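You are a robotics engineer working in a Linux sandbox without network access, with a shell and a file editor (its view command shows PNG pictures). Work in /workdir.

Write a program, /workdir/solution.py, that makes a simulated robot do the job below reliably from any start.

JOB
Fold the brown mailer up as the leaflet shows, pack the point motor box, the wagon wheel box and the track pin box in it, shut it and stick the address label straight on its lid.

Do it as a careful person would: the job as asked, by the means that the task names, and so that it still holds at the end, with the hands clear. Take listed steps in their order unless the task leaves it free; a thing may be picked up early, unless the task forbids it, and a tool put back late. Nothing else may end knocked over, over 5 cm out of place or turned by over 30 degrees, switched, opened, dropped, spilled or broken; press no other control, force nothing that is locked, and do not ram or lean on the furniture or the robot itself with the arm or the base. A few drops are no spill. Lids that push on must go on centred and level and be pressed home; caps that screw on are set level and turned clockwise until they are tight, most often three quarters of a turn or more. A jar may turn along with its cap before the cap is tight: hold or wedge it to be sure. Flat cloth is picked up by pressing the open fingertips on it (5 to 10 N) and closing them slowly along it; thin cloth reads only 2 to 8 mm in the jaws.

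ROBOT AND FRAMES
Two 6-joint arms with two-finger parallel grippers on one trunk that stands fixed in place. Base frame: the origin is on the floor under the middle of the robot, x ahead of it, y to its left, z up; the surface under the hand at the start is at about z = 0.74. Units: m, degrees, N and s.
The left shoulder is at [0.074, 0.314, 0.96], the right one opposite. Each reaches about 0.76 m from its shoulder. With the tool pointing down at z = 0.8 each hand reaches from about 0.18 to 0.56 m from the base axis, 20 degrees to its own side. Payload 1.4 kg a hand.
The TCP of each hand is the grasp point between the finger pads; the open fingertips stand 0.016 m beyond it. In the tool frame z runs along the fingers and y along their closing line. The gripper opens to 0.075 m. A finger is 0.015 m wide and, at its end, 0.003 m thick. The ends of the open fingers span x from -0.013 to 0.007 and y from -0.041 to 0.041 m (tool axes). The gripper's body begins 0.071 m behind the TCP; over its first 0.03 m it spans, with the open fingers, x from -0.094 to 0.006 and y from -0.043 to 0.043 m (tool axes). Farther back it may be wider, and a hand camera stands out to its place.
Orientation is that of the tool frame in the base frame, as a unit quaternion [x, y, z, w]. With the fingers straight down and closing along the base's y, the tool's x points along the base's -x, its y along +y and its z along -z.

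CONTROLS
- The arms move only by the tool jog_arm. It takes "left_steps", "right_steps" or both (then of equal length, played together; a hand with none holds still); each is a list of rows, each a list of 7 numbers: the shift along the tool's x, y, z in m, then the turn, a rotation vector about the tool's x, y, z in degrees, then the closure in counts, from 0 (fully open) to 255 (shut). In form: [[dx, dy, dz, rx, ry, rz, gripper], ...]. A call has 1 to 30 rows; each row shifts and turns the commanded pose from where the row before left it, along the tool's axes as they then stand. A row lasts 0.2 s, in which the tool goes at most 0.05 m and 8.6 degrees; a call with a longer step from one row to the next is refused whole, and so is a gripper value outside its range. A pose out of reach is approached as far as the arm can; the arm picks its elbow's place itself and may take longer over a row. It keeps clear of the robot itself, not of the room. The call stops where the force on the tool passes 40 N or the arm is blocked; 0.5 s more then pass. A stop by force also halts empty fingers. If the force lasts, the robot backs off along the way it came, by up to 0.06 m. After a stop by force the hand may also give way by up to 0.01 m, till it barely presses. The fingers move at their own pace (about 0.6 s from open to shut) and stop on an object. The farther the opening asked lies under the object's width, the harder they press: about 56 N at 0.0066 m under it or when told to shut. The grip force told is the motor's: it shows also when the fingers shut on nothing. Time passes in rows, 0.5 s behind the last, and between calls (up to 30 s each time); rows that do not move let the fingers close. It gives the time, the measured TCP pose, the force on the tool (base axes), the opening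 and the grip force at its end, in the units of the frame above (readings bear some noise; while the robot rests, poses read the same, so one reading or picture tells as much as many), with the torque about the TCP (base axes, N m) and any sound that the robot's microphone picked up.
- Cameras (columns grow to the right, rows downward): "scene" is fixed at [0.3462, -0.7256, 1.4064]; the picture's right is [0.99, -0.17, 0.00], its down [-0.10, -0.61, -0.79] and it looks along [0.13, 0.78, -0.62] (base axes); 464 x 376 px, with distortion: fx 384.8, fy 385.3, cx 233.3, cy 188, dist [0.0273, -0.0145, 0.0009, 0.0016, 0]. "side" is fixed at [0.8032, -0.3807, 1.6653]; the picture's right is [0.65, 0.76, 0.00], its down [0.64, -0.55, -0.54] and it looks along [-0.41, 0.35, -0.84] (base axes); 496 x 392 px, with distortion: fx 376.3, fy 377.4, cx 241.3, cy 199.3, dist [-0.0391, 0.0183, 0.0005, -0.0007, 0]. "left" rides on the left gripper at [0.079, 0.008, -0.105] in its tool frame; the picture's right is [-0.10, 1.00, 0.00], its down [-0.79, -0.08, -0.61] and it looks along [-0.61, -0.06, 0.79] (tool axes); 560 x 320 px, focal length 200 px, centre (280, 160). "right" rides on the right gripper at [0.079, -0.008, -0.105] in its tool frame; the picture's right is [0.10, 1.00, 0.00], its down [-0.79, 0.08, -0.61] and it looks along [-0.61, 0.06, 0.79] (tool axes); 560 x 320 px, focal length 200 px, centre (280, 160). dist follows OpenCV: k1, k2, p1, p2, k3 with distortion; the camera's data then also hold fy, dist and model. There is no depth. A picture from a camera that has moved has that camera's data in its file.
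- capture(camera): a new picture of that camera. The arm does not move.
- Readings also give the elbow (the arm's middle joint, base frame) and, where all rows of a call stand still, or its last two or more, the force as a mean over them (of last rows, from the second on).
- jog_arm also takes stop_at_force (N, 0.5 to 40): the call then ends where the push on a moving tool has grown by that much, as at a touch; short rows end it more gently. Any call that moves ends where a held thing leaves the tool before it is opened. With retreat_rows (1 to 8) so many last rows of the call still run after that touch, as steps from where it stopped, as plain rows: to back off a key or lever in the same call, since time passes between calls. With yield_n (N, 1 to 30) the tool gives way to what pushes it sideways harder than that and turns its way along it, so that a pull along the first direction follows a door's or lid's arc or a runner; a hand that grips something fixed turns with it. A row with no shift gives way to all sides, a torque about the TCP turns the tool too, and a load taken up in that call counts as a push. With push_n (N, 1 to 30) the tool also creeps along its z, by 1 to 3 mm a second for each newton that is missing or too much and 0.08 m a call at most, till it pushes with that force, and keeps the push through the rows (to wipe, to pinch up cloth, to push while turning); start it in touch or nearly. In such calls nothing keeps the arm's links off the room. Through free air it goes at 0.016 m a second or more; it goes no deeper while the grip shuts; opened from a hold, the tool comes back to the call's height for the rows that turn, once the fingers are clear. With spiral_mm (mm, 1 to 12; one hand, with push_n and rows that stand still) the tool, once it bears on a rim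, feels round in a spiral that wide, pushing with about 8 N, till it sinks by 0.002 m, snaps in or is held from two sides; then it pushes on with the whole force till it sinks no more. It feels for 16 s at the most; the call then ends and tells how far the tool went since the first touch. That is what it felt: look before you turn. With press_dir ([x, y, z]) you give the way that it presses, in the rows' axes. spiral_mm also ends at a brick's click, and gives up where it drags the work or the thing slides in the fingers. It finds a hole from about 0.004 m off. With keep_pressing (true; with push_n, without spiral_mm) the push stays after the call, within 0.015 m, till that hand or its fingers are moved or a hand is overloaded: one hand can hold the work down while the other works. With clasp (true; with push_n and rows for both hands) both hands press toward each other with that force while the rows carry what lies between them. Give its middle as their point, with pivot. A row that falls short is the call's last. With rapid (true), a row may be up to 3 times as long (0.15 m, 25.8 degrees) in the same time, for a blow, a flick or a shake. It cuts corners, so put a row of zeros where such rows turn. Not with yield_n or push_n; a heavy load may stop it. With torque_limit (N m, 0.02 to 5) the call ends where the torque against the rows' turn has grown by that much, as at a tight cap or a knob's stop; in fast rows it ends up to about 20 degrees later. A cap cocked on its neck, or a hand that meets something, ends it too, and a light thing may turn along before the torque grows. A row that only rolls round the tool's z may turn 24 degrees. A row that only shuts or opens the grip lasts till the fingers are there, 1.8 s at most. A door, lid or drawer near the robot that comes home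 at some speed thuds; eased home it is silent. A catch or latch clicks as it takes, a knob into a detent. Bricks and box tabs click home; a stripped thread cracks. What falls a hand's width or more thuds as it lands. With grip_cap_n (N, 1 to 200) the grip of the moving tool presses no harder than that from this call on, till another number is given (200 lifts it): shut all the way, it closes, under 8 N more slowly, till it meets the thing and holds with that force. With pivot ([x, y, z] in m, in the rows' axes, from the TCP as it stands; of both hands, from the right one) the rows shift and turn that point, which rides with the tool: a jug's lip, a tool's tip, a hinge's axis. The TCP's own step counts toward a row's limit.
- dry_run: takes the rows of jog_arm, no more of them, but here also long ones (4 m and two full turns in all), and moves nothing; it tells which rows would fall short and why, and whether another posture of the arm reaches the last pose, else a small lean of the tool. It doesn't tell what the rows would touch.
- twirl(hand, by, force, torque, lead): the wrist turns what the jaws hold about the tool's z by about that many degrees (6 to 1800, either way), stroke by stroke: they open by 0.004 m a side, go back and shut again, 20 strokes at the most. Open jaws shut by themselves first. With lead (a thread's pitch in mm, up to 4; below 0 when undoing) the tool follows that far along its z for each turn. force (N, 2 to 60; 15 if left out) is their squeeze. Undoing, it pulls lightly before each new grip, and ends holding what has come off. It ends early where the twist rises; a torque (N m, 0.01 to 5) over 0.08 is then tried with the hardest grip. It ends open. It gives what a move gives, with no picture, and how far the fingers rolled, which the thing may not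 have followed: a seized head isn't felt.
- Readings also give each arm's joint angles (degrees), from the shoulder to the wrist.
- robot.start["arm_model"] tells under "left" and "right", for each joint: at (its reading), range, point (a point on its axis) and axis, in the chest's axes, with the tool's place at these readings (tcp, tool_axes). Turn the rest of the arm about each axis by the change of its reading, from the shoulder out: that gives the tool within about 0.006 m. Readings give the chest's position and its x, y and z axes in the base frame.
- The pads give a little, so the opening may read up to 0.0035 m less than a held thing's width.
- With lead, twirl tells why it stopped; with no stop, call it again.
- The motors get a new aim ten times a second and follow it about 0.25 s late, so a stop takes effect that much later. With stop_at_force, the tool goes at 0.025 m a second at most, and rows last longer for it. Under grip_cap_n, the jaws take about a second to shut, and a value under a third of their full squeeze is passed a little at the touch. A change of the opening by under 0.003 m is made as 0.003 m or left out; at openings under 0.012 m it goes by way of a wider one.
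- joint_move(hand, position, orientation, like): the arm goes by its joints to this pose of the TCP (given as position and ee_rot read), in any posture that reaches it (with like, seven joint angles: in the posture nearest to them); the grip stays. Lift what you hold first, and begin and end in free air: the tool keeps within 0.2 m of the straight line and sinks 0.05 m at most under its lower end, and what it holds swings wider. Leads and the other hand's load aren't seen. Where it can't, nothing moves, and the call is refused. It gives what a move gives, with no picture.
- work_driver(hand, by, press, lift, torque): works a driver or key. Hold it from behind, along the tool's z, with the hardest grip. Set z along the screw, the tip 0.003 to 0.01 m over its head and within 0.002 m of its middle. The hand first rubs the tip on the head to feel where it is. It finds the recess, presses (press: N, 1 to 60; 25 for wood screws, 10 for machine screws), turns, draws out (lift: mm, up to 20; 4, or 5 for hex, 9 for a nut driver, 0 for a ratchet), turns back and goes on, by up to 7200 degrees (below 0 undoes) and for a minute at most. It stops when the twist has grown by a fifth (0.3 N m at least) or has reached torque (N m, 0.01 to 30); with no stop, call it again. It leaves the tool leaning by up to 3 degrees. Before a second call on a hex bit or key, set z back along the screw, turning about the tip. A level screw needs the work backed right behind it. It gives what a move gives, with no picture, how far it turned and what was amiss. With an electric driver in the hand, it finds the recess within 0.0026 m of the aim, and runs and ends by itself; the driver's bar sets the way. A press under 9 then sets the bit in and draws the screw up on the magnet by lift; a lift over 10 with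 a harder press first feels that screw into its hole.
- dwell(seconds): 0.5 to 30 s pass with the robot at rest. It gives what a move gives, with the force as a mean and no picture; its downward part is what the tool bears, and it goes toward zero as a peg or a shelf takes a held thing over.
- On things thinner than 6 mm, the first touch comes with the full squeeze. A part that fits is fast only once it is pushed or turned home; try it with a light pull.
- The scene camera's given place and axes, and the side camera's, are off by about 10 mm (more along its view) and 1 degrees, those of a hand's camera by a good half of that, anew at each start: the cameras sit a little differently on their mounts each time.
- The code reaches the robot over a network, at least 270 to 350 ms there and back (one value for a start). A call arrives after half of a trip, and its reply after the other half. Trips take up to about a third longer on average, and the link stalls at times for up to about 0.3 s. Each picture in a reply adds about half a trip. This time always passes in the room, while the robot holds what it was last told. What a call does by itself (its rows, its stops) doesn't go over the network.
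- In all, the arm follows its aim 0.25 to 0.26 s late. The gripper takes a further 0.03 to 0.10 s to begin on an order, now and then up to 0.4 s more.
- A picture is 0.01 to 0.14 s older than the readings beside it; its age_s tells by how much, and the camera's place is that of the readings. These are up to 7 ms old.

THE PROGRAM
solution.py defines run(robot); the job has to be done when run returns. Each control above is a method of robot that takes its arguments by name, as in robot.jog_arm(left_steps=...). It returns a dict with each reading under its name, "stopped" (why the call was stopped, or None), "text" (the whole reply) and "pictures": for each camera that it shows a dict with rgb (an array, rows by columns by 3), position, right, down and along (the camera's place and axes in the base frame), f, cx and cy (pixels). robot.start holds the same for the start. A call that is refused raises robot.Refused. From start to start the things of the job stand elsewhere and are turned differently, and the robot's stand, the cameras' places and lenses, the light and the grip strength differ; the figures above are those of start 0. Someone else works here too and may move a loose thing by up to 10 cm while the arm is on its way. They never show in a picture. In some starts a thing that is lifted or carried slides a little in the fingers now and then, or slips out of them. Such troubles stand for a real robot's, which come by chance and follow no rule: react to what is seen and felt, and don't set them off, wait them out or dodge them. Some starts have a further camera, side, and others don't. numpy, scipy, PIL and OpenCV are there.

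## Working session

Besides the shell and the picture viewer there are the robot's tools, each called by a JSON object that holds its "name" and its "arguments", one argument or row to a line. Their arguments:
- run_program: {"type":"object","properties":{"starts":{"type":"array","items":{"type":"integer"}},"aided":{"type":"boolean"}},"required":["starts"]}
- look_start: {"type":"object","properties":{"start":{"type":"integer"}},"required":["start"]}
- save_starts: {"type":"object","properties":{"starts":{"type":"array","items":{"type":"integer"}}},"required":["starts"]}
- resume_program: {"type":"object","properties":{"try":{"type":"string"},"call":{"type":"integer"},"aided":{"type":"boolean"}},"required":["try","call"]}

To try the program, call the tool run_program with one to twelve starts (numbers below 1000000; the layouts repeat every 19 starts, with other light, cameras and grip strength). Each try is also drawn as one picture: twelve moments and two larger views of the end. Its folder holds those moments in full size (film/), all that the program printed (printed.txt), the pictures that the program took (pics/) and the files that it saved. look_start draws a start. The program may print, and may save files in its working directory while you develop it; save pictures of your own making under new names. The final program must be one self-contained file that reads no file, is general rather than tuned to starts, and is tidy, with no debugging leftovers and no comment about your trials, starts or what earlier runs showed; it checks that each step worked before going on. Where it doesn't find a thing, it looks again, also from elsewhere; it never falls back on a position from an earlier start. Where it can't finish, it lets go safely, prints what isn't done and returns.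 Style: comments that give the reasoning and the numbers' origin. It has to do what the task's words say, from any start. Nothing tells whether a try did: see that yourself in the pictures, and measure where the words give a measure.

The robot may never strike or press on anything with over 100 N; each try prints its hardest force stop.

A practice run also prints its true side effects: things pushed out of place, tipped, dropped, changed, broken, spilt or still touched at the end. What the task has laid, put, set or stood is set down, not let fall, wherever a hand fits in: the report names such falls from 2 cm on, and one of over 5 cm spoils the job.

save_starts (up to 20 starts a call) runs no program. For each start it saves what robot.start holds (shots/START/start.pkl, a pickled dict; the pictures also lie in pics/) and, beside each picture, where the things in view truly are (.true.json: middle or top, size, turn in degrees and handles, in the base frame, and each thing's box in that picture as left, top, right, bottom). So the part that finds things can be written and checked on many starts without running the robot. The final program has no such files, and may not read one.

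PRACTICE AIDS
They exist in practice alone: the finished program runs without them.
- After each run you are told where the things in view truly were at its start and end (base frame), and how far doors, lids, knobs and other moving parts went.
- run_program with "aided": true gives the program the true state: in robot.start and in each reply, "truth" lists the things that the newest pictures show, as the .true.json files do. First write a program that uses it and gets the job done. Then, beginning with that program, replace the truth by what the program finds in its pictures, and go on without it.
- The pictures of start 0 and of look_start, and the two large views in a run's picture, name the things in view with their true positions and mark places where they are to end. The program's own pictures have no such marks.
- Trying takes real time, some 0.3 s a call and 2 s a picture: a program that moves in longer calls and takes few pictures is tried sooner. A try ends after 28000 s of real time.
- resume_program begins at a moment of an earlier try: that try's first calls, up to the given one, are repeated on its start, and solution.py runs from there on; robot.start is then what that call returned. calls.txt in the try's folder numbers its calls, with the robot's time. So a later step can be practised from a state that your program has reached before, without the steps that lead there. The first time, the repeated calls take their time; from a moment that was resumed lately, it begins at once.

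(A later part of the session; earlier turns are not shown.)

View /workdir/v/a.png

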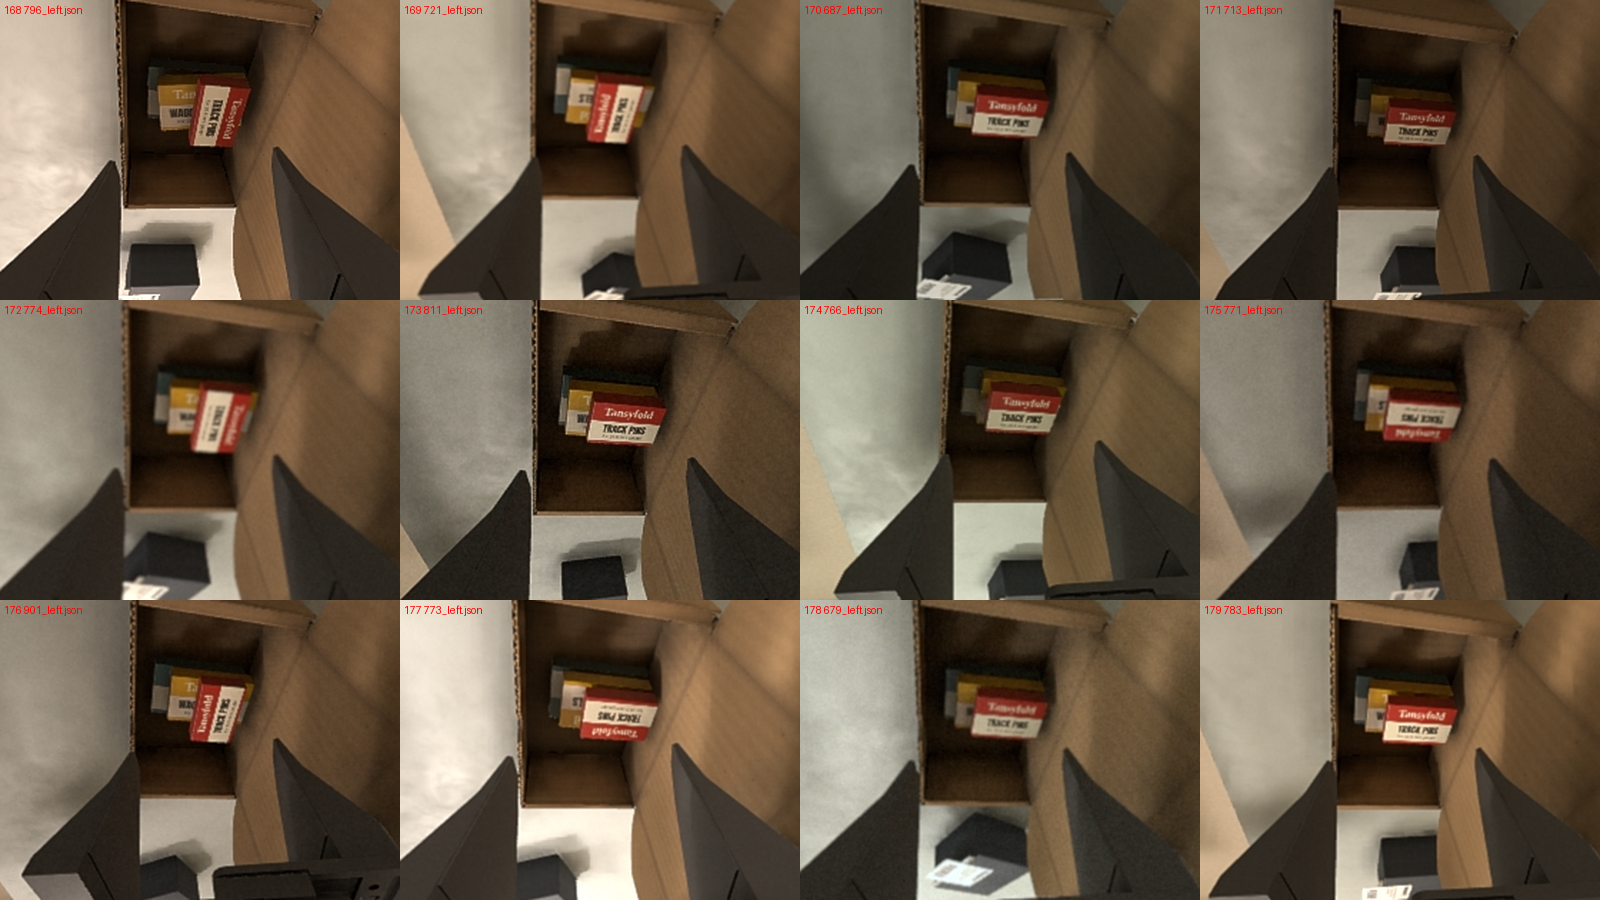

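```bash
cd /workdir && cat src/k_label.py src/j_close.py
```

```text
# ---------------------------------------------------------------- the label

GRIP_X = -28.0      # where the fingertips take the label, from its middle: half-way along its free end
LABEL_GRIP = 0.05, 2.0      # the label reads about 0.3 mm in the jaws, and empty jaws read 0
PLACE = level(0, -20, 0, TOP)       # where the leaflet has it: upright, a little right of the lid's middle


def label_key(frame, x, z, grip):
    """The right hand with its fingertips at (x, z) of a label's frame, diving steeply and skewed in the jaws' plane."""
    dive, skew, camera = grip
    return frame @ pose((x, 0, z), turn((0, dive, 0)) @ turn((0, 0, skew))) @ astride((0, 0, 0), (1, 0, 0), (0, camera, 0))


def peel_label(job):
    """Pinch the label's free end and draw it up and off; returns the grip."""
    rig, label, arm = job.rig, job.label, job.arms["right"]
    job.spot(label, "right", fixed=True)

    def beside(grip):
        """On the side away from the camera, the fingers neither hide nor shade the label."""
        return label.frame @ pose((0, -45 * grip[2], 0))

    def room(grip):
        return min(job.rating("right", [(label_key(frame, x, z, grip), job.mailer) for x, z in way], opening,
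                              ("fingers label", *FINGERS_ON_CARD), 6, 8)
                   for frame, way, opening in ((beside(grip), ((8, 5),), 0), (label.frame, ((-60, 5), (GRIP_X, 3), (-70, 95)), 20),
                                               (job.frame @ PLACE, ((-15, 60), (GRIP_X, 6), (-70, 20)), 6)))

    grips = [(dive, skew, camera) for skew in (0, 12, -12, 24, -24) for dive in (45, 52, 38) for camera in (-1, 1)]
    grip = max(grips, key=lambda grip: room(grip) - abs(grip[1]) / 8)
    B_LOG("    grip", round(room(grip)) - 9 * (grip != (45, 0, -1)), grip)

    def key(x, z):
        return label_key(label.frame, x, z, grip)

    def feeler(z):
        return label_key(beside(grip), 8, z, grip)

    # One camera judges height poorly, so the fingertips first feel the feeder's top beside the label.
    job.approach("right", lambda: feeler(25), 0, thing=label)
    rig.touch("right", feeler(1.5), force=4)
    rig.go("right", feeler(20), key(-60, 25), (key(-58, 0), 32), slack=12)
    rig.settle("right")
    job.spot(label, "right")
    if np.linalg.norm(gap(arm.now(), key(-58, 0))) > 15:
        raise Trouble("the feeder has been moved")
    rig.go("right", key(-50, 0), key(GRIP_X + 1, 2), speed=40)
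    rig.settle("right")
    # The lower finger lifts the free end, which bends at the feeder's edge and draws the hand into line with it.
    # That takes time: jaws that shut at once squeeze the label out.
    for opening in (20, 16, 12, 8, 4, 0):
        rig.grasp("right", opening, may_stop=True)
    rig.pinch("right", *LABEL_GRIP)
    rig.go("right", key(GRIP_X - 4, 14), key(-46, 36), key(-72, 95), speed=40, slack=20)
    rig.pinch("right", *LABEL_GRIP)
    # It hangs from the fingers with its glue bare, and must touch nothing on its way.
    arm.load = Solid([block((GRIP_X - 10, 25), (-34, 34), (-75, 5))]), inverse(label_key(np.eye(4), GRIP_X, 0, grip))
    return grip


def lay_label(job, grip):
    """The hanging far end touches first; the rest is laid down after it, and held while the fingers slide off the glue."""
    rig = job.rig

    def key(x, z):
        return label_key(job.frame @ PLACE, GRIP_X + x, z, grip)

    # The label hangs some 65 degrees steep from fingers that dive at 45; each degree more brings its end 1 mm nearer.
    lead = grip[0] - 34
    job.approach("right", lambda: key(0, 90), 0)
    job.arms["right"].load = None
    job.busy.add("right")
    rig.go("right", key(lead, 62), speed=40, slack=12)
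    rig.settle("right")
    rig.go("right", *(key(lead * share, z) for share, z in ((1, 42), (0.65, 30), (0.25, 16), (0, 6))), speed=40, slack=12)
    job.hold("left", [(x, PLACE[1, 3]) for x in (22, 30)], 8, [key(0, 6), key(-21, 5)], z=TOP)
    rig.grasp("right", 6, may_stop=True)
    rig.go("right", key(-9, 5), key(-21, 5), speed=20, slack=12)
    rig.go("right", key(-43, 20), speed=40, slack=20)
    job.busy.clear()
    job.lift("left")


def label_on_lid(job):
    """The label's frame if it is seen on the lid, where it is all that is not brown."""
    stuck = Thing("label", [lambda view: -brown(view)], slab_marks(80, 60, 0, (1, 3, 6)), job.label.solid.pieces, TOP, None, [0])
    views = [job.rig.look(camera) for camera in ("right", *job.rig.fixed)]
    return stuck.frame if stuck.find(views, job.frame @ PLACE) else None


def smooth_label(job):
    """Press it on from the end that sticks to the end that is free; the fingers do not slide, which would ruck it."""
    def key(x, z, pitch):
        return job.frame @ PLACE @ fork((x, 0, z), 0, pitch, 0, CORNER)

    pitch = job.feasible("right", [(p, [(key(x, 12, p), job.mailer) for x in (30, -30)]) for p in (10, 20, 30, 40)], 36)
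    job.approach("right", lambda: key(30, 30, pitch), 36)
    job.rig.go("right", key(30, 6, pitch))
    job.rig.touch("right", key(30, 0, pitch), CORNER, 8)
    for before, x in ((30, 15), (15, 0), (0, -15), (-15, -30)):
        pressed = job.arms["right"].pressing(key(x, 0, pitch), -8 * UP)
        job.rig.go("right", key(before, 16, pitch), key(x, 16, pitch), key(x, 1, pitch), pressed, pressed, speed=50)
    job.lift("right")


def stick_label(job):
    peeled = []

    def act():
        if not peeled:
            peeled.append(peel_label(job))
            lay_label(job, peeled[-1])
        smooth_label(job)

    def check():
        job.park("left")
        job.approach("right", lambda: job.frame @ PLACE @ tool((-10, 0, 60), (20, 0)), OPEN)
        place = label_on_lid(job)
        B_LOG("    label", 0, place is not None and gap(job.frame @ PLACE, place))
        return place is not None

    job.insist("sticking the label on", act, check, 6)
    job.park()
    B_MARK(job, "stuck")


# ---------------------------------------------------------------- closing

LID_X = HALF_X + WALL               # the lid's crease on the flat blank
TUCK_X = LID_X + LID
WINGS = [hand + " wing" for hand in HANDS]


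def wing_key(job, hand, lid, wing):
    """On a wing from its tip and slightly from outside; this one grip serves to turn both wing and lid."""
    k = SIDE[hand]
    panel = job.mailer.folded({"lid": lid, hand + " wing": wing}).panel(hand + " wing")
    return panel @ astride((LID_X + 62, k * (LID_Y + 43), CARD / 2), (-cosd(33), -k * sind(33), 0), (-sind(33), k * cosd(33), 0))


def wings_in(job):
    job.see("left", {"lid": (-8, 60), **dict.fromkeys(WINGS, (-4, 96))}, least=3, doubt=3)
    return min(job.angles[name] for name in WINGS) > 76 and job.angles["lid"] > 20


def fold_wings(job):
    """Turn both wings in and lower the lid until they stand inside the side walls, which then hold them."""
    rig = job.rig

    def key(hand, lid=None, wing=None):
        """Where the lid leans back, the hands do not follow it: they are at the end of their reach."""
        return wing_key(job, hand, max(job.angles["lid"], 2) if lid is None else lid, job.angles[hand + " wing"] if wing is None else wing)

    def sweep(lid, wing):
        ends = [(max(job.angles["lid"], 2), lid)] + [(job.angles[name], job.angles[name] if wing is None else wing) for name in WINGS]
        steps = np.linspace(*np.transpose(ends), 2 + int(np.ptp(ends, axis=1).max() / 5))[1:]
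        rig.both({hand: [key(hand, step[0], step[1 + i]) for step in steps] for i, hand in enumerate(HANDS)}, 120, 15)
        job.expect(dict(zip(("lid", *WINGS), steps[-1])))

    def act():
        shift_mailer(job, lambda: closing_station(job), move_tray)
        for hand in HANDS:
            job.approach(hand, lambda: withdrawn(key(hand), 45), 30, ranges={"lid": job.angles["lid"] + np.array([-8, 8])})
            job.busy.add(hand)
        rig.both({hand: [key(hand)] for hand in HANDS}, 80, 12)
        for hand in HANDS:
            rig.pinch(hand, 0.8, 4.5)
        if job.angles["lid"] < 12:
            sweep(62, None)         # so that the lid will rest at some 30 degrees, and keep the wings in
        sweep(10, None)
        sweep(10, 90.5)
        sweep(41, 90.3)
        rig.play({hand: [(arm.aim_q, 24)] for hand, arm in job.arms.items()}, may_stop=True)
        rig.both({hand: [withdrawn(key(hand), 45)] for hand in HANDS}, 80, 15)
        job.busy.clear()
        job.expect({"lid": 36, **dict.fromkeys(WINGS, 87)})

    job.insist("turning the wings in", act, lambda: wings_in(job))


def tuck_key(job, lid, tuck, twist):
    """On the tuck flap from its left edge, so that the last joint turns it; `twist` turns the hand about the vertical."""
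    T = job.mailer.folded({"lid": lid, "tuck": tuck}).panel("tuck") @ astride((TUCK_X + 44, 62, CARD / 2), (0, -1, 0), (1, 0, 0))
    return about(carry(T, TIP), UP, twist) @ T


def take_flap(job):
    """Pinch the tuck flap's left edge; returns the hand's twist."""
    posture = (10, 50, 110, -50, 10, 110)       # the wrist lies level, turned as far in as it goes

    def beside(twist):
        """The wrist does not turn as far back as the flap stands; the closing jaws gather it in."""
        keys = [tuck_key(job, job.angles["lid"], tuck, twist) for tuck in (job.angles["tuck"], max(job.angles["tuck"], 14))]
        return pose(keys[0][:3, 3], keys[1][:3, :3])

    # The wrist's middle joint goes no lower than 2 degrees and loses 5 on the way, so it starts at 9 however the mailer lies.
    a, b = (job.arms["left"].solve(beside(twist), posture)[0][4] for twist in (15, 25))
    twist = np.clip(15 + (9 - a) * 10 / max(b - a, 5), -6, 24)
    job.approach("left", lambda: withdrawn(beside(twist), 40), 40, like=posture,
                 ranges={name: job.angles[name] + np.array([-8, 8]) for name in ("lid", "tuck")}, doubt=3)
    gathered = tuck_key(job, job.angles["lid"] + 2, max(job.angles["tuck"], 14), twist)
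    job.rig.go("left", beside(twist), (gathered, 10), speed=60, slack=25)
    job.rig.pinch("left", 0.8, 4.5)
    return twist


def crease_tuck(job):
    """Bend the tuck flap until it stands at over 50 degrees; a right fingertip keeps the lid from giving way.

    A crease keeps 0.6 of its bend beyond 12 degrees, and the flap follows the soft wrist some 20 degrees short.
    """
    rig, tops = job.rig, []

    def prop(back):
        """The hand leans far to its own side, which keeps the elbow bent."""
        point = carry(unfold({**job.angles, "lid": job.angles["lid"] + 1})["lid"], (LID_X + 30, -35, -back))
        return job.frame @ tool(point, (0, 42), 90, CORNER + (0, 2, 0))

    def act():
        job.approach("right", lambda: prop(20), 0)
        rig.go("right", prop(0), speed=40)
        rig.settle("right")
        job.busy.add("right")
        twist = take_flap(job)
        lid, tuck = max(job.angles["lid"] - 2, 38), max(job.angles["tuck"], 14)
        tops.append(min(tops[-1] + 10, 134) if tops else 118)
        job.expect({"lid": lid, "tuck": 62})
        way = (*np.linspace(tuck, tops[-1], 8)[1:], *np.linspace(tops[-1], 62, 5)[1:])
        rig.go("left", *(tuck_key(job, lid, a, twist) for a in way), speed=70, slack=25)
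        job.release("left", 25, 40)
        rig.go("right", prop(30))
        job.busy.clear()
        job.expect({"tuck": 54})

    def check():
        job.see("left", {"lid": (20, 80), "tuck": (-10, 90)}, least=2)
        return job.angles["tuck"] > (45 if len(tops) < 2 else 32)

    job.insist("creasing the tuck flap", act, check)


def reset_lid(job):
    """Draw the mailer back to its place by the flap, and lift the lid.

    Pushing on the lid drives the mailer away, and a lid that has gone down with the flap outside
    stays there by the wings' friction.
    """
    twist, lid, tuck = take_flap(job), job.angles["lid"], max(job.angles["tuck"], 30)
    home = pose(gap(job.frame, closing_station(job))[:3]) @ job.frame       # the wrist has no room to turn it too
    carry_along(job, "left", lambda: tuck_key(job, lid, tuck, twist), home)
    if lid > 46:
        way = (*np.linspace(lid, 26, 5)[1:], 40)        # its crease springs back by some 15 degrees
        job.rig.go("left", *(tuck_key(job, a, max(tuck, 40), twist) for a in way), speed=60, slack=25)
        job.expect({"lid": 40, "tuck": max(tuck, 40)})
    job.release("left", 25, 40)
    job.see("left", {"lid": (20, 80), "tuck": (-10, 90)}, least=2)


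def vee_key(job, lid, tuck, r=54.0, off=3.0, lean=None, opening=None):
    """The left hand's open fingertips: one on the tuck flap, r from its crease, and one so far off the lid.

    With lean and opening given, only the fingertip on the lid is kept in place.
    """
    panels = unfold({"back": 90, "lid": lid, "tuck": tuck})
    on_tuck, on_lid = carry(panels["tuck"], (TUCK_X + r, 20, 0)), carry(panels["lid"], (TUCK_X - 36, 20, -off))
    point, finger = (on_tuck, -1) if lean is None else (on_lid, 1)
    if lean is None:
        span, normal = on_lid - on_tuck, panels["lid"][:3, 2]
        lean = max(0, np.degrees(np.arctan2(span[2], span[0])))
        opening = np.clip(span @ normal / (normal @ (cosd(lean), 0, sind(lean))), 0 if tuck > 70 else 58, OPEN)
    R = turn((0, -lean, 0)) @ fork((0, 0, 0), 0, 25, -90)[:3, :3]
    return job.frame @ pose(point - R @ (CORNER + (0, finger * opening / 2, 0)), R), opening


def tuck_tip(job):
    """How far the tuck flap's tip is inside the front wall, and how far above it."""
    x, _, z = carry(unfold(job.angles)["tuck"], (TUCK_X + 68, 0, 0))
    return x + HALF_X - CARD / 2, z - WALL


def tucked(job):
    inside, above = tuck_tip(job)
    return above < -3 and (inside > -4 or job.angles["lid"] > 83)     # a flap left outside holds the lid at 75


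def tuck_in(job):
    """Bend the tuck flap to 120 degrees, at which its tip passes inside the front wall, and lower the lid.

    The light mailer slides back under this push until it meets a right fingertip. The lid gives way too,
    and the left fingertip slips on the flap, so each step is watched.
    """
    rig, arm = job.rig, job.arms["left"]

    def behind(back):
        return job.frame @ pose((HALF_X + 4 + back, -22, 64), turn((0, 10, 0))) @ fork((0, 0, 0), 0, 52, 90, CORNER)

    def felt(name, crease, finger):
        """The angle at which this panel would lie against a left fingertip."""
        corners = block((-2, 8), [finger * arm.opening / 2], [16])
        x, _, z = carry(inverse(job.mailer.folded({name: 0}).panel(name)) @ arm.now(), corners).T
        return np.degrees(np.arctan2(z - CARD / 2, x - crease)).max()

    def spot():
        """How far from its crease the fingertip is on the flap."""
        return carry(inverse(job.mailer.panel("tuck")) @ arm.now(), CORNER - (0, arm.opening / 2, 0))[0] - TUCK_X

    def look():
        """The hand hides much of the lid and a wing hides the flap, so the fingertips' places count for more than the pictures."""
        lid = felt("lid", LID_X, 1)
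        job.expect({"lid": lid + 3})
        tuck = felt("tuck", TUCK_X, -1)
        job.expect({"tuck": tuck})
        fit = job.see("left", {"lid": (lid - 3, max(lid + 16, 84)), "tuck": (min(tuck - 50, 25), tuck + 10)}, least=3, doubt=3)
        job.expect({"lid": max(job.angles["lid"], felt("lid", LID_X, 1) - 1)})
        tuck = felt("tuck", TUCK_X, -1)
        if job.angles["tuck"] < min(tuck - 22, 90) and fit.leads["tuck"] > 10:
            raise Trouble("the flap has slipped from under the finger")
        job.expect({"tuck": tuck})
        B_LOG("    felt", 0, job.angles["lid"], tuck)
        if tuck_tip(job)[0] < -15 and (job.angles["lid"] > 62 or spot() < 28):     # pushing on would only sink it farther
            raise Trouble("the lid gives way before the flap does")

    def steer(push, most, off, *way):
        """Lead the spot of the flap that the fingertip is on to where it lies at these angles.

        The command leads the hand by some 12 mm, mostly for the joints' friction; `push` is the share of that which is kept.
        """
        finger, flap, r = CORNER - (0, arm.opening / 2, 0), job.mailer.panel("tuck"), np.clip(spot(), 20, 58)
        lead = carry(between(arm.now(), arm.true(arm.aim_q), push), finger) - carry(flap, (TUCK_X + r, 20, 0))
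        B_LOG("    steer", 0, r, lead, np.array(tuck_tip(job)))
        rig.go("left", *((pose(lead) @ T, w) for T, w in (vee_key(job, *step, min(r, most), off) for step in way)), speed=50, slack=15)
        look()

    job.approach("right", lambda: withdrawn(behind(10), 35), 0)
    rig.go("right", behind(10), speed=40)
    job.busy.add("right")
    lid, tuck = job.angles["lid"], job.angles["tuck"]
    job.approach("left", lambda: vee_key(job, lid - 1, tuck - 15)[0], vee_key(job, lid - 1, tuck - 15)[1])
    job.busy.add("left")
    if np.linalg.norm(gap(job.arms["right"].now(), behind(0))[:3]) > 35:
        raise Trouble("the mailer has moved away")
    rig.go("right", job.arms["right"].pressing(behind(0), -job.frame[:3, 0]), speed=25)
    keys = [vee_key(job, *step) for step in np.linspace((lid + 2, tuck), (51, 92), 4)]
    rig.go("left", *((arm.pressing(T, 1.5 * job.frame[:3, 0]), w) for T, w in keys), speed=50, slack=15)
    look()
    for _ in range(5):
        steer(1, 58, 3, (job.angles["lid"] - 3, job.angles["tuck"] + 8), (46, min(job.angles["tuck"] + 32, 122)))
        if tuck_tip(job)[0] > 6:
            break
    for off in (-2, -5, -8):    # now the other fingertip leads; let go too early, the tip would spring out over the wall
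        if tuck_tip(job)[0] > 2 and tuck_tip(job)[1] > -13:
            steer(0.3, 36, off, ((job.angles["lid"] + 67) / 2, 118), (67, 112))
    if not tucked(job):
        raise Trouble("the flap's tip does not get inside the front wall")
    rig.go("right", behind(10), withdrawn(behind(15), 70), slack=30)
    # The flap is let go before the lid sinks on: bent in too far, its tip would land on the boxes.
    way = ((min(job.angles["lid"] + 3, 69), 28, 56), (69, 20, 62), (71, 12, OPEN))
    rig.go("left", *(vee_key(job, a, 112, 36, 0, lean, w) for a, lean, w in way), speed=50, slack=15)
    job.expect({"lid": 70, "tuck": 100})
    job.busy.discard("right")
    job.park("right")
    rig.go("left", *(vee_key(job, a, 90, 36, 0, (90 - a) / 2, OPEN) for a in (77, 84, 90)), slack=15, stop_at_force=14)
    job.expect({"lid": 86, "tuck": 90})
    job.lift("left")


def press_lid(job):
    """The flap's friction holds the lid wherever it is left, so its front edge is pressed onto the walls; says if it got there."""
    def key(z):
        return job.frame @ tool((-38, 0, z), (12, -12))

    job.approach("left", lambda: key(110), 0)
    job.rig.go("left", key(TOP + 8), key(TOP), speed=40)
    job.rig.bear("left", 10)
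    home = carry(job.arms["left"].now(), TIP)[2] < TABLE + TOP     # 10 N sink a shut lid by some 4 mm
    job.expect({"lid": 91})
    job.lift("left")
    return home


def closing_station(job):
    """Far enough out for the hands to lie level beside the lid, and near enough to reach behind it with the elbow well bent."""
    return job.station((452, -10, 0), (5, 12, 2))


def close(job):
    felt = [False]

    def act():
        if job.angles["lid"] < 25 and not wings_in(job):
            fold_wings(job)
        if (job.angles["lid"] > 52 or job.frame[0, 3] > 478 or abs(job.frame[1, 3]) > 60) and not tucked(job):
            reset_lid(job)
        if job.angles["tuck"] < 45 and not tucked(job):
            crease_tuck(job)
            B_MARK(job, "tuck")
        if not tucked(job):
            tuck_in(job)
        felt.append(press_lid(job))

    def check():
        """In the pictures the walls' top edges can pass for a shut lid's, so it must have been felt to be down as well."""
        job.see("left", {"lid": (-8, 94 if felt[-1] else 82), "tuck": (20, 120)}, least=2)
        return felt[-1] and job.angles["lid"] > 83 and tucked(job)      # the pictures err by up to 5 degrees

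    fold_wings(job)
    B_MARK(job, "wings")
    job.insist("shutting the lid", act, check)
    job.expect({"lid": 91, "tuck": 90})
    B_MARK(job, "shut")
```

```bash
cd /workdir; ls v | head -50
```

```text
--
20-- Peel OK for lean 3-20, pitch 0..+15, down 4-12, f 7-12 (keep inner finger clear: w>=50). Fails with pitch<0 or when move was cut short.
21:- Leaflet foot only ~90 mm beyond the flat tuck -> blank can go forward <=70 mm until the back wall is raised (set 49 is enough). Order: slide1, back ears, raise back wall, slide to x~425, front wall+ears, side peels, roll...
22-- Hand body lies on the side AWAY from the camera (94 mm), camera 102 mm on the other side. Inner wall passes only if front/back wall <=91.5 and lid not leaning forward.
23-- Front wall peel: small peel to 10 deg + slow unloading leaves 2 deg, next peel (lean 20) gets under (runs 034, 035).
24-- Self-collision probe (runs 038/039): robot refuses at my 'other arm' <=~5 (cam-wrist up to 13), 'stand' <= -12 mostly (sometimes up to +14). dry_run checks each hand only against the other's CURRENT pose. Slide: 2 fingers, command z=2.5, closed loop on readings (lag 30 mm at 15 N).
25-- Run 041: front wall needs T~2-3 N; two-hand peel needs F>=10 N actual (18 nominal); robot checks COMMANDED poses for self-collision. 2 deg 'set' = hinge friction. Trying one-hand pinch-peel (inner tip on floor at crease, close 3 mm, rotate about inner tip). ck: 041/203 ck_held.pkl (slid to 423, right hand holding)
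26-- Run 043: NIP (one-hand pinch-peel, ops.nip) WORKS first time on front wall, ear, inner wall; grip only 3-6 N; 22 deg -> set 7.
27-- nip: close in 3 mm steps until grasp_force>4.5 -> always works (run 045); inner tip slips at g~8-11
--
53-- Run 070: STACK + shut + fingertip press (z 74..68) -> lid 91.4 STAYS. ck 070/715 ck_closed
54:- Run 071: label pinch at dive 45 (cam=-1) works, hangs at 50 deg, lays flat. 40 N stop: upper tip on the peel edge (x=-16 from label centre) -> measure label from pinch posture, tip at x=-32. ck 071/763 ck_laid
55:- Run 072: label release works (left tip holds far end 8 N, open 6, back off 22 mm). Lid top at z=74 (91.4 deg). Taps must be upright/shut and lift >12. ALL STEPS FEASIBLE. Now: final program.
56:- Table edge is parallel to base y at x=100..290 (about the blank's nearest corner -30..+20); leaflet foot ~530 beyond it (15..90 mm beyond flat tuck), leans back ~30 deg. Need station planner (x,y,yaw) per phase with feeder/board/leaflet solids.
57-- ctx: closing X=452 (right elbow near straight at 468 -> lurch -> mailer turned); raise_lid recovery; shut check needs felt. Batch 109 tests these (MODE 1 = forced lid down)
58-- ctx: hold() lets go first when tipped; UPRIGHT 88.6; sprung r<=59; step_aside; shade look; reset_lid. Batch 110 tests (MODE 1 lid down, 2 back 92.4, 3 drop by wall)
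a.png
inbox.pkl
log.txt
m_scene0.png
m_scene1.png
probe.pkl
probe2.pkl
rows.pkl
s0_left.png
s0_right.png
s0_scene.png
s0_side.png
sheet.png
solution_117.py
src_094
src_095
src_096
src_098
src_108
src_109
src_110
src_114
src_115
src_117
src_117b
stiff.pkl
t44.pkl
```

```bash
cd /workdir && cat src/g_tray.py
```

```text
# ---------------------------------------------------------------- folding the tray

FINGERS_ON_CARD = tuple("fingers " + name for name in PANELS)


def shift_mailer(job, choose, move):
    """Bring the mailer to the place that `choose` picks, by the given way of moving it."""
    def check():
        job.see()
        return np.linalg.norm(gap(job.frame, choose()) * (1, 1, 1, 1, 1, 3)) < 9

    if choose() is not job.frame:
        job.insist("moving the mailer", lambda: move(job, job.next_stop(choose())), check, 6)


def slide(job, goal):
    """Move the blank by fingertips pressed on its side walls, which still lie flat.

    A fingertip grips card only a little better than card grips the table. So one hand drives and
    presses hard; the other is only a light pivot, for as long as the blank has to turn.
    """
    spots = {hand: (0, 128 * k, 0) for hand, k in SIDE.items()}
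    pivot, driver = sorted(HANDS, key=lambda h: np.linalg.norm(carry(goal, spots[h]) - carry(job.frame, spots[h])))
    rig, arm = job.rig, job.arms[driver]

    def turned():
        return about(carry(job.frame, spots[pivot]), UP, gap(job.frame, goal)[5]) @ job.frame

    def press(hand, force, frames):
        k = SIDE[hand]
        keys = [tool((x, k * 128, 0), (forward, -12 * k), -facing * k)
                for x, forward, facing in product((0, 20, -20, 40), (12, 0, -10, 25), (0, 40, 80, 110))]
        mailers = [Mailer(frame, job.angles) for frame in frames]
        key = job.feasible(hand, [(T, [(raised(m.frame @ T, 16), m) for m in mailers]) for T in keys], 0)
        job.approach(hand, lambda: raised(job.frame @ key, 16 + job.tilt(key[0, 3])), 0)
        job.press(hand, raised(job.frame @ key, CARD + 1), force)

    def drive(target):
        """The soft wrist trails by up to 30 mm and digs in or eases off as it does: hence short, watched steps."""
        for _ in range(10):
            tip = carry(arm.now(), TIP)
            on_card = carry(inverse(job.frame), tip)
            way = carry(target(), on_card) - tip
            if np.linalg.norm(way) < 4 or not covers(driver + " outer", on_card[None, :2], 3)[0]:
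                return
            share = min(1, 28 / np.linalg.norm(way))
            step = share * way + np.clip((arm.force[2] - 14) / 3, -2.5, 5) * UP
            stopped = rig.go(driver, pose(step) @ arm.true(arm.aim_q), speed=50, slack=20, may_stop=True)
            job.mailer = Mailer(between(job.frame, target(), 0.7 * share), job.angles)
            job.see()
            if stopped:
                return

    turning = abs(gap(job.frame, goal)[5]) > 1.5
    if turning:
        press(pivot, 5, [job.frame])
    # The command leads the hand; toward the robot's stand the fingertip's creep on the card counts as well.
    way = unit(carry(goal, spots[driver]) - carry(job.frame, spots[driver]))
    press(driver, 14, [job.frame, turned(), goal, pose(30 * way + (min(50 * way[0], 0), 0, 0)) @ goal])
    if turning:
        drive(turned)
        job.lift(pivot)
    drive(lambda: goal)
    job.lift(driver)


class Flap:
    """A panel that is raised off the table: a frame on its crease, the side (y) that it lies to, and its width."""

    def __init__(self, job, name, hand, x, y, yaw, side, width):
        self.job, self.name, self.hand, self.side, self.width = job, name, hand, side, width
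        self.on_mailer = level(x, y, yaw, 0)

    @property
    def crease(self):
        return self.job.frame @ self.on_mailer

    def key(self, out, z, lean, pitch, on):
        """The hand across the crease, leaning outward, with its point `on` so far out and up."""
        return self.crease @ fork((0, self.side * out, z), -self.side * lean, pitch, 0, on)


def nip(job, flap):
    """Give a flat flap its first few degrees.

    No finger gets under card that lies on the table. So one fingertip stands hard on the crease,
    the other is squeezed against the cut edge, and the hand rocks about the first.
    """
    rig, hand, k, r, top = job.rig, flap.hand, flap.side, flap.width, 31.0
    arm, opening = job.arms[hand], min(r + 3, OPEN)
    outer, inner = TIP + (0, k * opening / 2, 0), TIP - (0, k * (opening / 2 + 1.5), 0)
    pitch = job.feasible(hand, [(p, [(flap.key(r, 2, a, p, outer), job.mailer) for a in (6, -top)]) for p in (0, 7, 14)],
                         int(opening), FINGERS_ON_CARD, spare=25)
    edge = np.array([np.interp(pitch, (0, 3), (0, 5)), 0, 0])       # pitched, the tip stands on its corner

    job.approach(hand, lambda: flap.key(r + 6, 12, 6, pitch, outer), opening)
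    rig.touch(hand, flap.key(r + 6, 0, 6, pitch, outer + edge), outer + edge)
    rig.go(hand, flap.key(r + 6, 0.5, 6, pitch, outer + edge), flap.key(r - 1.5, 0.5, 6, pitch, outer + edge), speed=20, on=outer)
    stance = flap.key(r - 1, 0, np.degrees(CARD / opening), pitch, outer + edge)
    rig.go(hand, arm.pressing(stance, -8 * UP, TIP), arm.pressing(stance, -24 * UP, 0.8 * inner + 0.2 * outer), speed=25)
    for less in (6, 9, 12, 15):     # beyond about 10 N the inner tip would slip
        rig.grasp(hand, opening - less, may_stop=True)
        if arm.squeeze > 5.5:
            break

    def rocked(angle):
        T = about(carry(stance, inner), flap.crease[:3, 0], k * angle) @ stance
        return arm.pressing(T, -np.interp(angle, (0, 14), (24, 21)) * UP, inner)

    rig.go(hand, *map(rocked, np.linspace(0, top, 4)[1:]), speed=25, on=inner, slack=25, may_stop=True)
    rig.go(hand, rocked(0.4 * top), speed=25, on=inner, slack=25, may_stop=True)
    rig.grasp(hand, min(opening + 4, OPEN))
    here, away = arm.now(), k * flap.crease[:3, 1]
    rig.go(hand, here, pose(4 * away + 6 * UP) @ here, pose(6 * away + 25 * UP) @ here, speed=40, slack=25)
    job.see(hand, {flap.name: (-1, 20)}, least=2, doubt=1.2)


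def fold_key(flap, angle, top, opening, lean, pitches):
    """The hand whose outer pad carries the flap at this angle, on the way from where it rests to `top`."""
    r = flap.width
    depth = np.clip((r * sind(flap.job.angles[flap.name]) - 1) / cosd(lean), 6, 14)
    # At first the flap's edge rests on the pad; once the flap is steeper than the finger, the tip bears on its face.
    steep = angle > 90 - lean
    out = r - np.interp(angle, (90 - lean, 110 - lean), (depth, max(depth, 13))) if steep else r
    return flap.key(out * cosd(angle) + CARD / 2 * sind(angle), out * sind(angle) + CARD / 2 * (1 - cosd(angle)),
                    np.interp(angle, (90 - lean, max(top, 100)), (lean, 0)), np.interp(angle, (15, 85), pitches),
                    TIP + (0, flap.side * opening / 2, 0 if steep else -depth))


def fold(job, flap, top, spots, opening, force, pitches=(0, 0)):
    """Get a finger under a flap that stands off the table, and bend it over to `top`; the other hand holds the blank down."""
    rig, hand, k, arm = job.rig, flap.hand, flap.side, job.arms[flap.hand]
    pad, rest = TIP + (0, k * opening / 2, 0), job.angles[flap.name]
    angles = np.linspace(max(rest, np.degrees(5.8 / flap.width)), top, 2 + int((top - rest) / 14))

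    def outside(lean, out, up):
        return pose(k * out * flap.crease[:3, 1] + up * UP) @ fold_key(flap, angles[0], top, opening, lean, pitches)

    def pushed(angle, force):
        """Low down, 1.5 N more keep the pad against the edge, which it lifts by friction."""
        push = (0, -k * (force * sind(angle) + 1.5 * cosd(angle) * (angle < 60)), force * cosd(angle))
        return arm.pressing(key(angle), flap.crease[:3, :3] @ push, pad)

    def key(angle):
        return fold_key(flap, angle, top, opening, lean, pitches)

    pitches = job.feasible(hand, [(p, [(fold_key(flap, top, top, opening, 28, p), job.mailer.folded({flap.name: top}))])
                                  for p in np.add.outer((0, 8, 16), pitches)], opening, FINGERS_ON_CARD)
    lean = job.feasible(hand, [(a, [(outside(a, 14, 0), job.mailer)]) for a in (28, 24, 20, 15)], opening, FINGERS_ON_CARD)
    job.hold(other_hand(hand), spots, 23, [key(a) for a in angles[::-3]], [{flap.name: a} for a in angles[::-3]])
    job.approach(hand, lambda: outside(lean, 14, 12), opening)
    rig.skim(hand, outside(lean, 10, 0))
    rig.go(hand, outside(lean, -1.5, 0), speed=50, on=pad)
    rig.go(hand, *(pushed(a, force * min(1, 0.5 + (a - rest) / 60)) for a in angles[1:]), speed=60, on=pad)
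    if top > 130:       # now a degree is a mm, so the blank's slip and the wrist's give are taken out
        job.expect({flap.name: top - 8})
        job.see(other_hand(hand))
        for _ in range(3):
            rig.go(hand, pose(carry(key(top), pad) - carry(arm.now(), pad)) @ arm.true(arm.aim_q), speed=30, on=pad)
    rig.go(hand, *(pushed(a, 0) for a in np.linspace(top, kept(top) - 15, 5)), speed=80, on=pad)
    job.expect({flap.name: kept(top)})
    rig.go(hand, pose(5 * k * flap.crease[:3, 1] + 40 * UP) @ arm.true(arm.aim_q), slack=20)
    job.lift(other_hand(hand))


def kept(peak):
    """The angle that this card keeps after a crease has been bent to `peak`; the rest springs back."""
    return 0.6 * (peak - 12)


def stand_up(job, flap, wanted, least, others=(), **how):
    """Nip and overbend a flat flap until it stands by itself at about the wanted angle."""
    name, tops = flap.name, [10 + wanted / 0.6]

    def act():
        if job.angles[name] < 4:
            nip(job, flap)
        if job.angles[name] > wanted - 25:     # it has fallen short; it must not go too far either
            tops.append(min(tops[-1] + min((wanted - job.angles[name]) / 0.6, 7), 172))
        if job.angles[name] >= 4:
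            fold(job, flap, tops[-1], **how)

    def check():
        job.see(flap.hand, {name: (0, 106), **dict.fromkeys(others, (-50, 6))}, least=3 if others else 2, doubt=2.5)
        return job.angles[name] >= least

    job.insist(f"folding the {name} panel", act, check, 10)


def ear_flap(job, hand):
    return Flap(job, hand + " back ear", hand, 87, SIDE[hand] * EAR_Y, 0, SIDE[hand], 52.1)


def ear_key(job, back, pitch, at=(95, 36)):
    """The right hand on the upright right back ear, by which the back wall is turned."""
    ear = unfold({"back": back, "right back ear": 90})["right back ear"]
    return job.frame @ fork(carry(ear, (at[0], -EAR_Y - at[1], CARD / 2)), 0, pitch, 0, (3, 0, 7))


def stroke(job, peak, at=(95, 36), pitches=range(55, 20, -3)):
    """Pinch the ear and pitch the hand with it: the grip is rigid, so the wall turns and the floor stays down.

    The wall gets as near to `peak` as the hand's pitch allows. Returns the poses by the wall's angle, and that angle.
    """
    rig, start = job.rig, job.angles["back"]

    def pitch(angle, choices):
        options = [(p, [(withdrawn(ear_key(job, angle, p, at), d), job.mailer.folded({"back": angle})) for d in (0, 10)]) for p in choices]
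        return job.feasible("right", options, 10, ("fingers right back ear", "fingers back", "fingers right outer"), 5, 0)

    last = pitch(peak, pitches)
    firsts = np.arange(max(last - peak + start, -24), last + 4, 3)
    first = pitch(start, [p for p in firsts if job.arms["right"].reach(withdrawn(ear_key(job, start, p, at), 35))[1] < 9] or firsts)
    peak = min(peak, start + last - first)

    def key(angle):
        return ear_key(job, angle, first + angle - start, at)

    job.approach("right", lambda: withdrawn(key(start), 35), 22, ranges={"back": (start - 6, start + 6)} if start else {})
    start = job.angles["back"]
    rig.go("right", key(start))
    rig.settle("right")
    rig.pinch("right", 0.8, 4.5)
    job.busy.add("right")
    rig.go("right", *(raised(key(a), -1) for a in np.linspace(start, peak, 8)[1:]), speed=50)
    job.expect({"back": peak})
    return key, peak


def raise_back(job):
    """Bend the back wall until it rests at over 33 degrees: less, and the lid's weight would tip the blank."""
    peaks = [0]

    def act():
        if job.angles["back"] > 20 and job.frame[0, 3] < 325:      # the raised lid now clears the leaflet
            shift_mailer(job, lambda: job.station((345, 0, 0), (10, 50, 7)), slide)
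        if job.tipped:
            job.hold("left", [(-30, 125), (-30, 60), (0, 140)], 10, [ear_key(job, a, a - 40) for a in (30, 60, 90)], [{}, {"back": 97}])
        else:
            job.park("left")    # the lid's wing swings up through where that hand has been holding
        key, peak = stroke(job, 97)
        peaks.append(peak)
        rest = 24 + 0.48 * (peak - 59)      # less than card keeps, for the lid hangs on it
        job.rig.go("right", *(raised(key(a), -1) for a in np.linspace(peak, rest, 5)[1:]), speed=50)
        job.expect({"back": rest})
        job.release("right", 16, 35)
        job.lift(*job.busy)

    def check():
        job.see("right", {"back": (0, 48)}, least=2, doubt=1)
        return job.angles["back"] > (33 if peaks[-1] > 94 else 38)

    job.insist("raising the back wall", act, check, 6)


def raise_front(job):
    """First up, with the floor held down close to the crease; then over, with the holding hand out of the wall's way."""
    hand = "left" if job.frame[1, 3] > -5 else "right"
    k, how, ears = SIDE[hand], {"opening": 30, "force": 4, "pitches": (10, 40)}, [h + " front ear" for h in HANDS]
    stand_up(job, Flap(job, "front", hand, -HALF_X, 35 * k, -90 * k, -k, 72.6), 55, 35,
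             spots=[(x, -k * y) for y in (35, 50) for x in (-15, -5, 5)], **how)
    stand_up(job, Flap(job, "front", hand, -HALF_X, -20 * k, -90 * k, -k, 72.6), 88.5, 86.5, ears,
             spots=[(x, -k * y) for y in (110, 130) for x in (25, 10, 40)], **how)
    # Both ears have dragged over the table and lean out alike; one that is badly seen passes for straight.
    job.expect(dict.fromkeys(ears, min(job.angles[name] for name in ears)))


def front_ear_key(job, hand, angle, out=37.0):
    """From above on a front ear, with the camera toward its crease, so that the last joint turns it."""
    k = SIDE[hand]
    ear = job.mailer.folded({hand + " front ear": angle}).panel(hand + " front ear")
    return ear @ astride((-HALF_X - 47, k * (EAR_Y + out), CARD / 2), (1, 0, 0), (0, -k, 0))


def turn_front_ear(job, hand):
    rig, name, k = job.rig, hand + " front ear", SIDE[hand]

    def key(angle):
        return front_ear_key(job, hand, angle)

    def act():
        # The wrist does not turn as far back as the ear stands, so the closing jaws first gather the ear in.
        options = [(a, [(key(a), job.mailer)]) for a in max(job.angles[name], 0) + np.arange(0, 45, 4)]
        first, top = 4 + job.feasible(hand, options, 12, FINGERS_ON_CARD), 162

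        def over():
            return pose(carry(front_ear_key(job, hand, job.angles[name], 34), TIP) - carry(key(first), TIP)) @ key(first)

        if other_hand(hand) not in job.busy:
            job.hold(other_hand(hand), [(0, -k * 130), (-15, -k * 150)], 16, [key(a) for a in (first, 60, 110, 140, top)],
                     [{}, {"back": 90}])
        job.lift(*job.busy & {hand})    # not before, for with an ear in the blank would tip
        span = (-50 if job.angles[name] < 30 else job.angles[name] - 20, job.angles[name] + 20)
        job.approach(hand, lambda: withdrawn(over(), 45), 50, ranges={name: span}, doubt=4)
        rig.go(hand, over(), (key(first), 12), speed=50)
        rig.pinch(hand, 0.8, 4.5)
        rig.go(hand, *map(key, np.linspace(first, top, 13)[1:]))
        rig.wait(1)
        rig.go(hand, *map(key, np.linspace(top, 90, 7)[1:]))
        job.expect({name: 90})
        job.release(hand)

    def check():
        job.see(hand, {"front": (76, 100), name: (-50, 110)}, least=2)
        return job.angles[name] > 82

    job.insist(f"turning the {name} in", act, check)


def take_front(job, hand, goal, y=24, pitches=(0, 15, 30, -15)):
    """Pinch the upright front wall, in a way that reaches to the goal as well; returns the hand's pose on the mailer."""
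    k, ends = SIDE[hand], (job.mailer, Mailer(goal, job.angles))
    keys = [unfold(job.angles)["front"] @ astride((-HALF_X - 48, y * k, CARD / 2), (cosd(p), -k * sind(p), 0), (0, k, 0)) for p in pitches]
    key = job.feasible(hand, [(T, [(withdrawn(m.frame @ T, d), m) for m in ends for d in (0, 45)]) for T in keys], 48, FINGERS_ON_CARD)
    if not job.busy:
        job.see()
    if job.tipped or job.busy == {hand}:
        job.hold(other_hand(hand), [(20, -k * 140)], 10, [job.frame @ key])
    job.lift(*job.busy & {hand})
    job.approach(hand, lambda: withdrawn(job.frame @ key, 45), 48)     # wide, for the wall may lean by 20 degrees
    job.rig.go(hand, job.frame @ key)
    job.rig.pinch(hand, 0.8, 4.5)
    job.lift(*job.busy)
    job.busy.add(hand)
    return key


def drag(job, goal):
    """Move the mailer by its front wall."""
    hand = HANDS[int(job.frame[1, 3] + goal[1, 3] < -60)]
    key = take_front(job, hand, goal)
    carry_along(job, hand, lambda: job.frame @ key, goal)
    job.release(hand, 36)


def carry_along(job, hand, key, goal):
    """Take the mailer by a wall to the goal, 3 mm off the table: dragged under the arm's weight, the wall would bend."""
    keys, start = [], job.frame
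    for t in (0, 0.25, 0.5, 0.75, 1):
        job.mailer = Mailer(between(start, goal, t), job.angles)
        keys.append(raised(key(), 3))
    job.rig.go(hand, *keys, speed=70)
    job.rig.settle(hand, 1.5)
    job.rig.go(hand, key(), speed=25)


def fold_ends(job):
    """Front and back walls up and the four ears in."""
    nips = [(ear_flap(job, hand).key(58, 0, 28, 0, TIP + (0, k * 27, 0)), 55) for hand, k in SIDE.items()]
    nips = [(inverse(job.frame) @ T, w) for T, w in nips]
    shift_mailer(job, lambda: job.station((345, 0, 0), (18, 40, 7), hands=nips), slide)
    for hand, k in SIDE.items():
        stand_up(job, ear_flap(job, hand), 90, 82, spots=[(90, -k * 45), (40, -k * 50), (30, -k * 125)], opening=50, force=2)
    B_MARK(job, "ears")
    raise_back(job)
    shift_mailer(job, lambda: job.station((430, 0, 0), (12, 45, 7), [{"back": 33}], front=138), slide)
    job.expect({"back": job.angles["back"] - 4})    # the jolts of sliding let the lid sink
    B_MARK(job, "back")
    raise_front(job)
    B_MARK(job, "front")
    shift_mailer(job, lambda: side_station(job, "left", -10), drag)
    for hand in HANDS:
        turn_front_ear(job, hand)
    B_MARK(job, "twisted")
```

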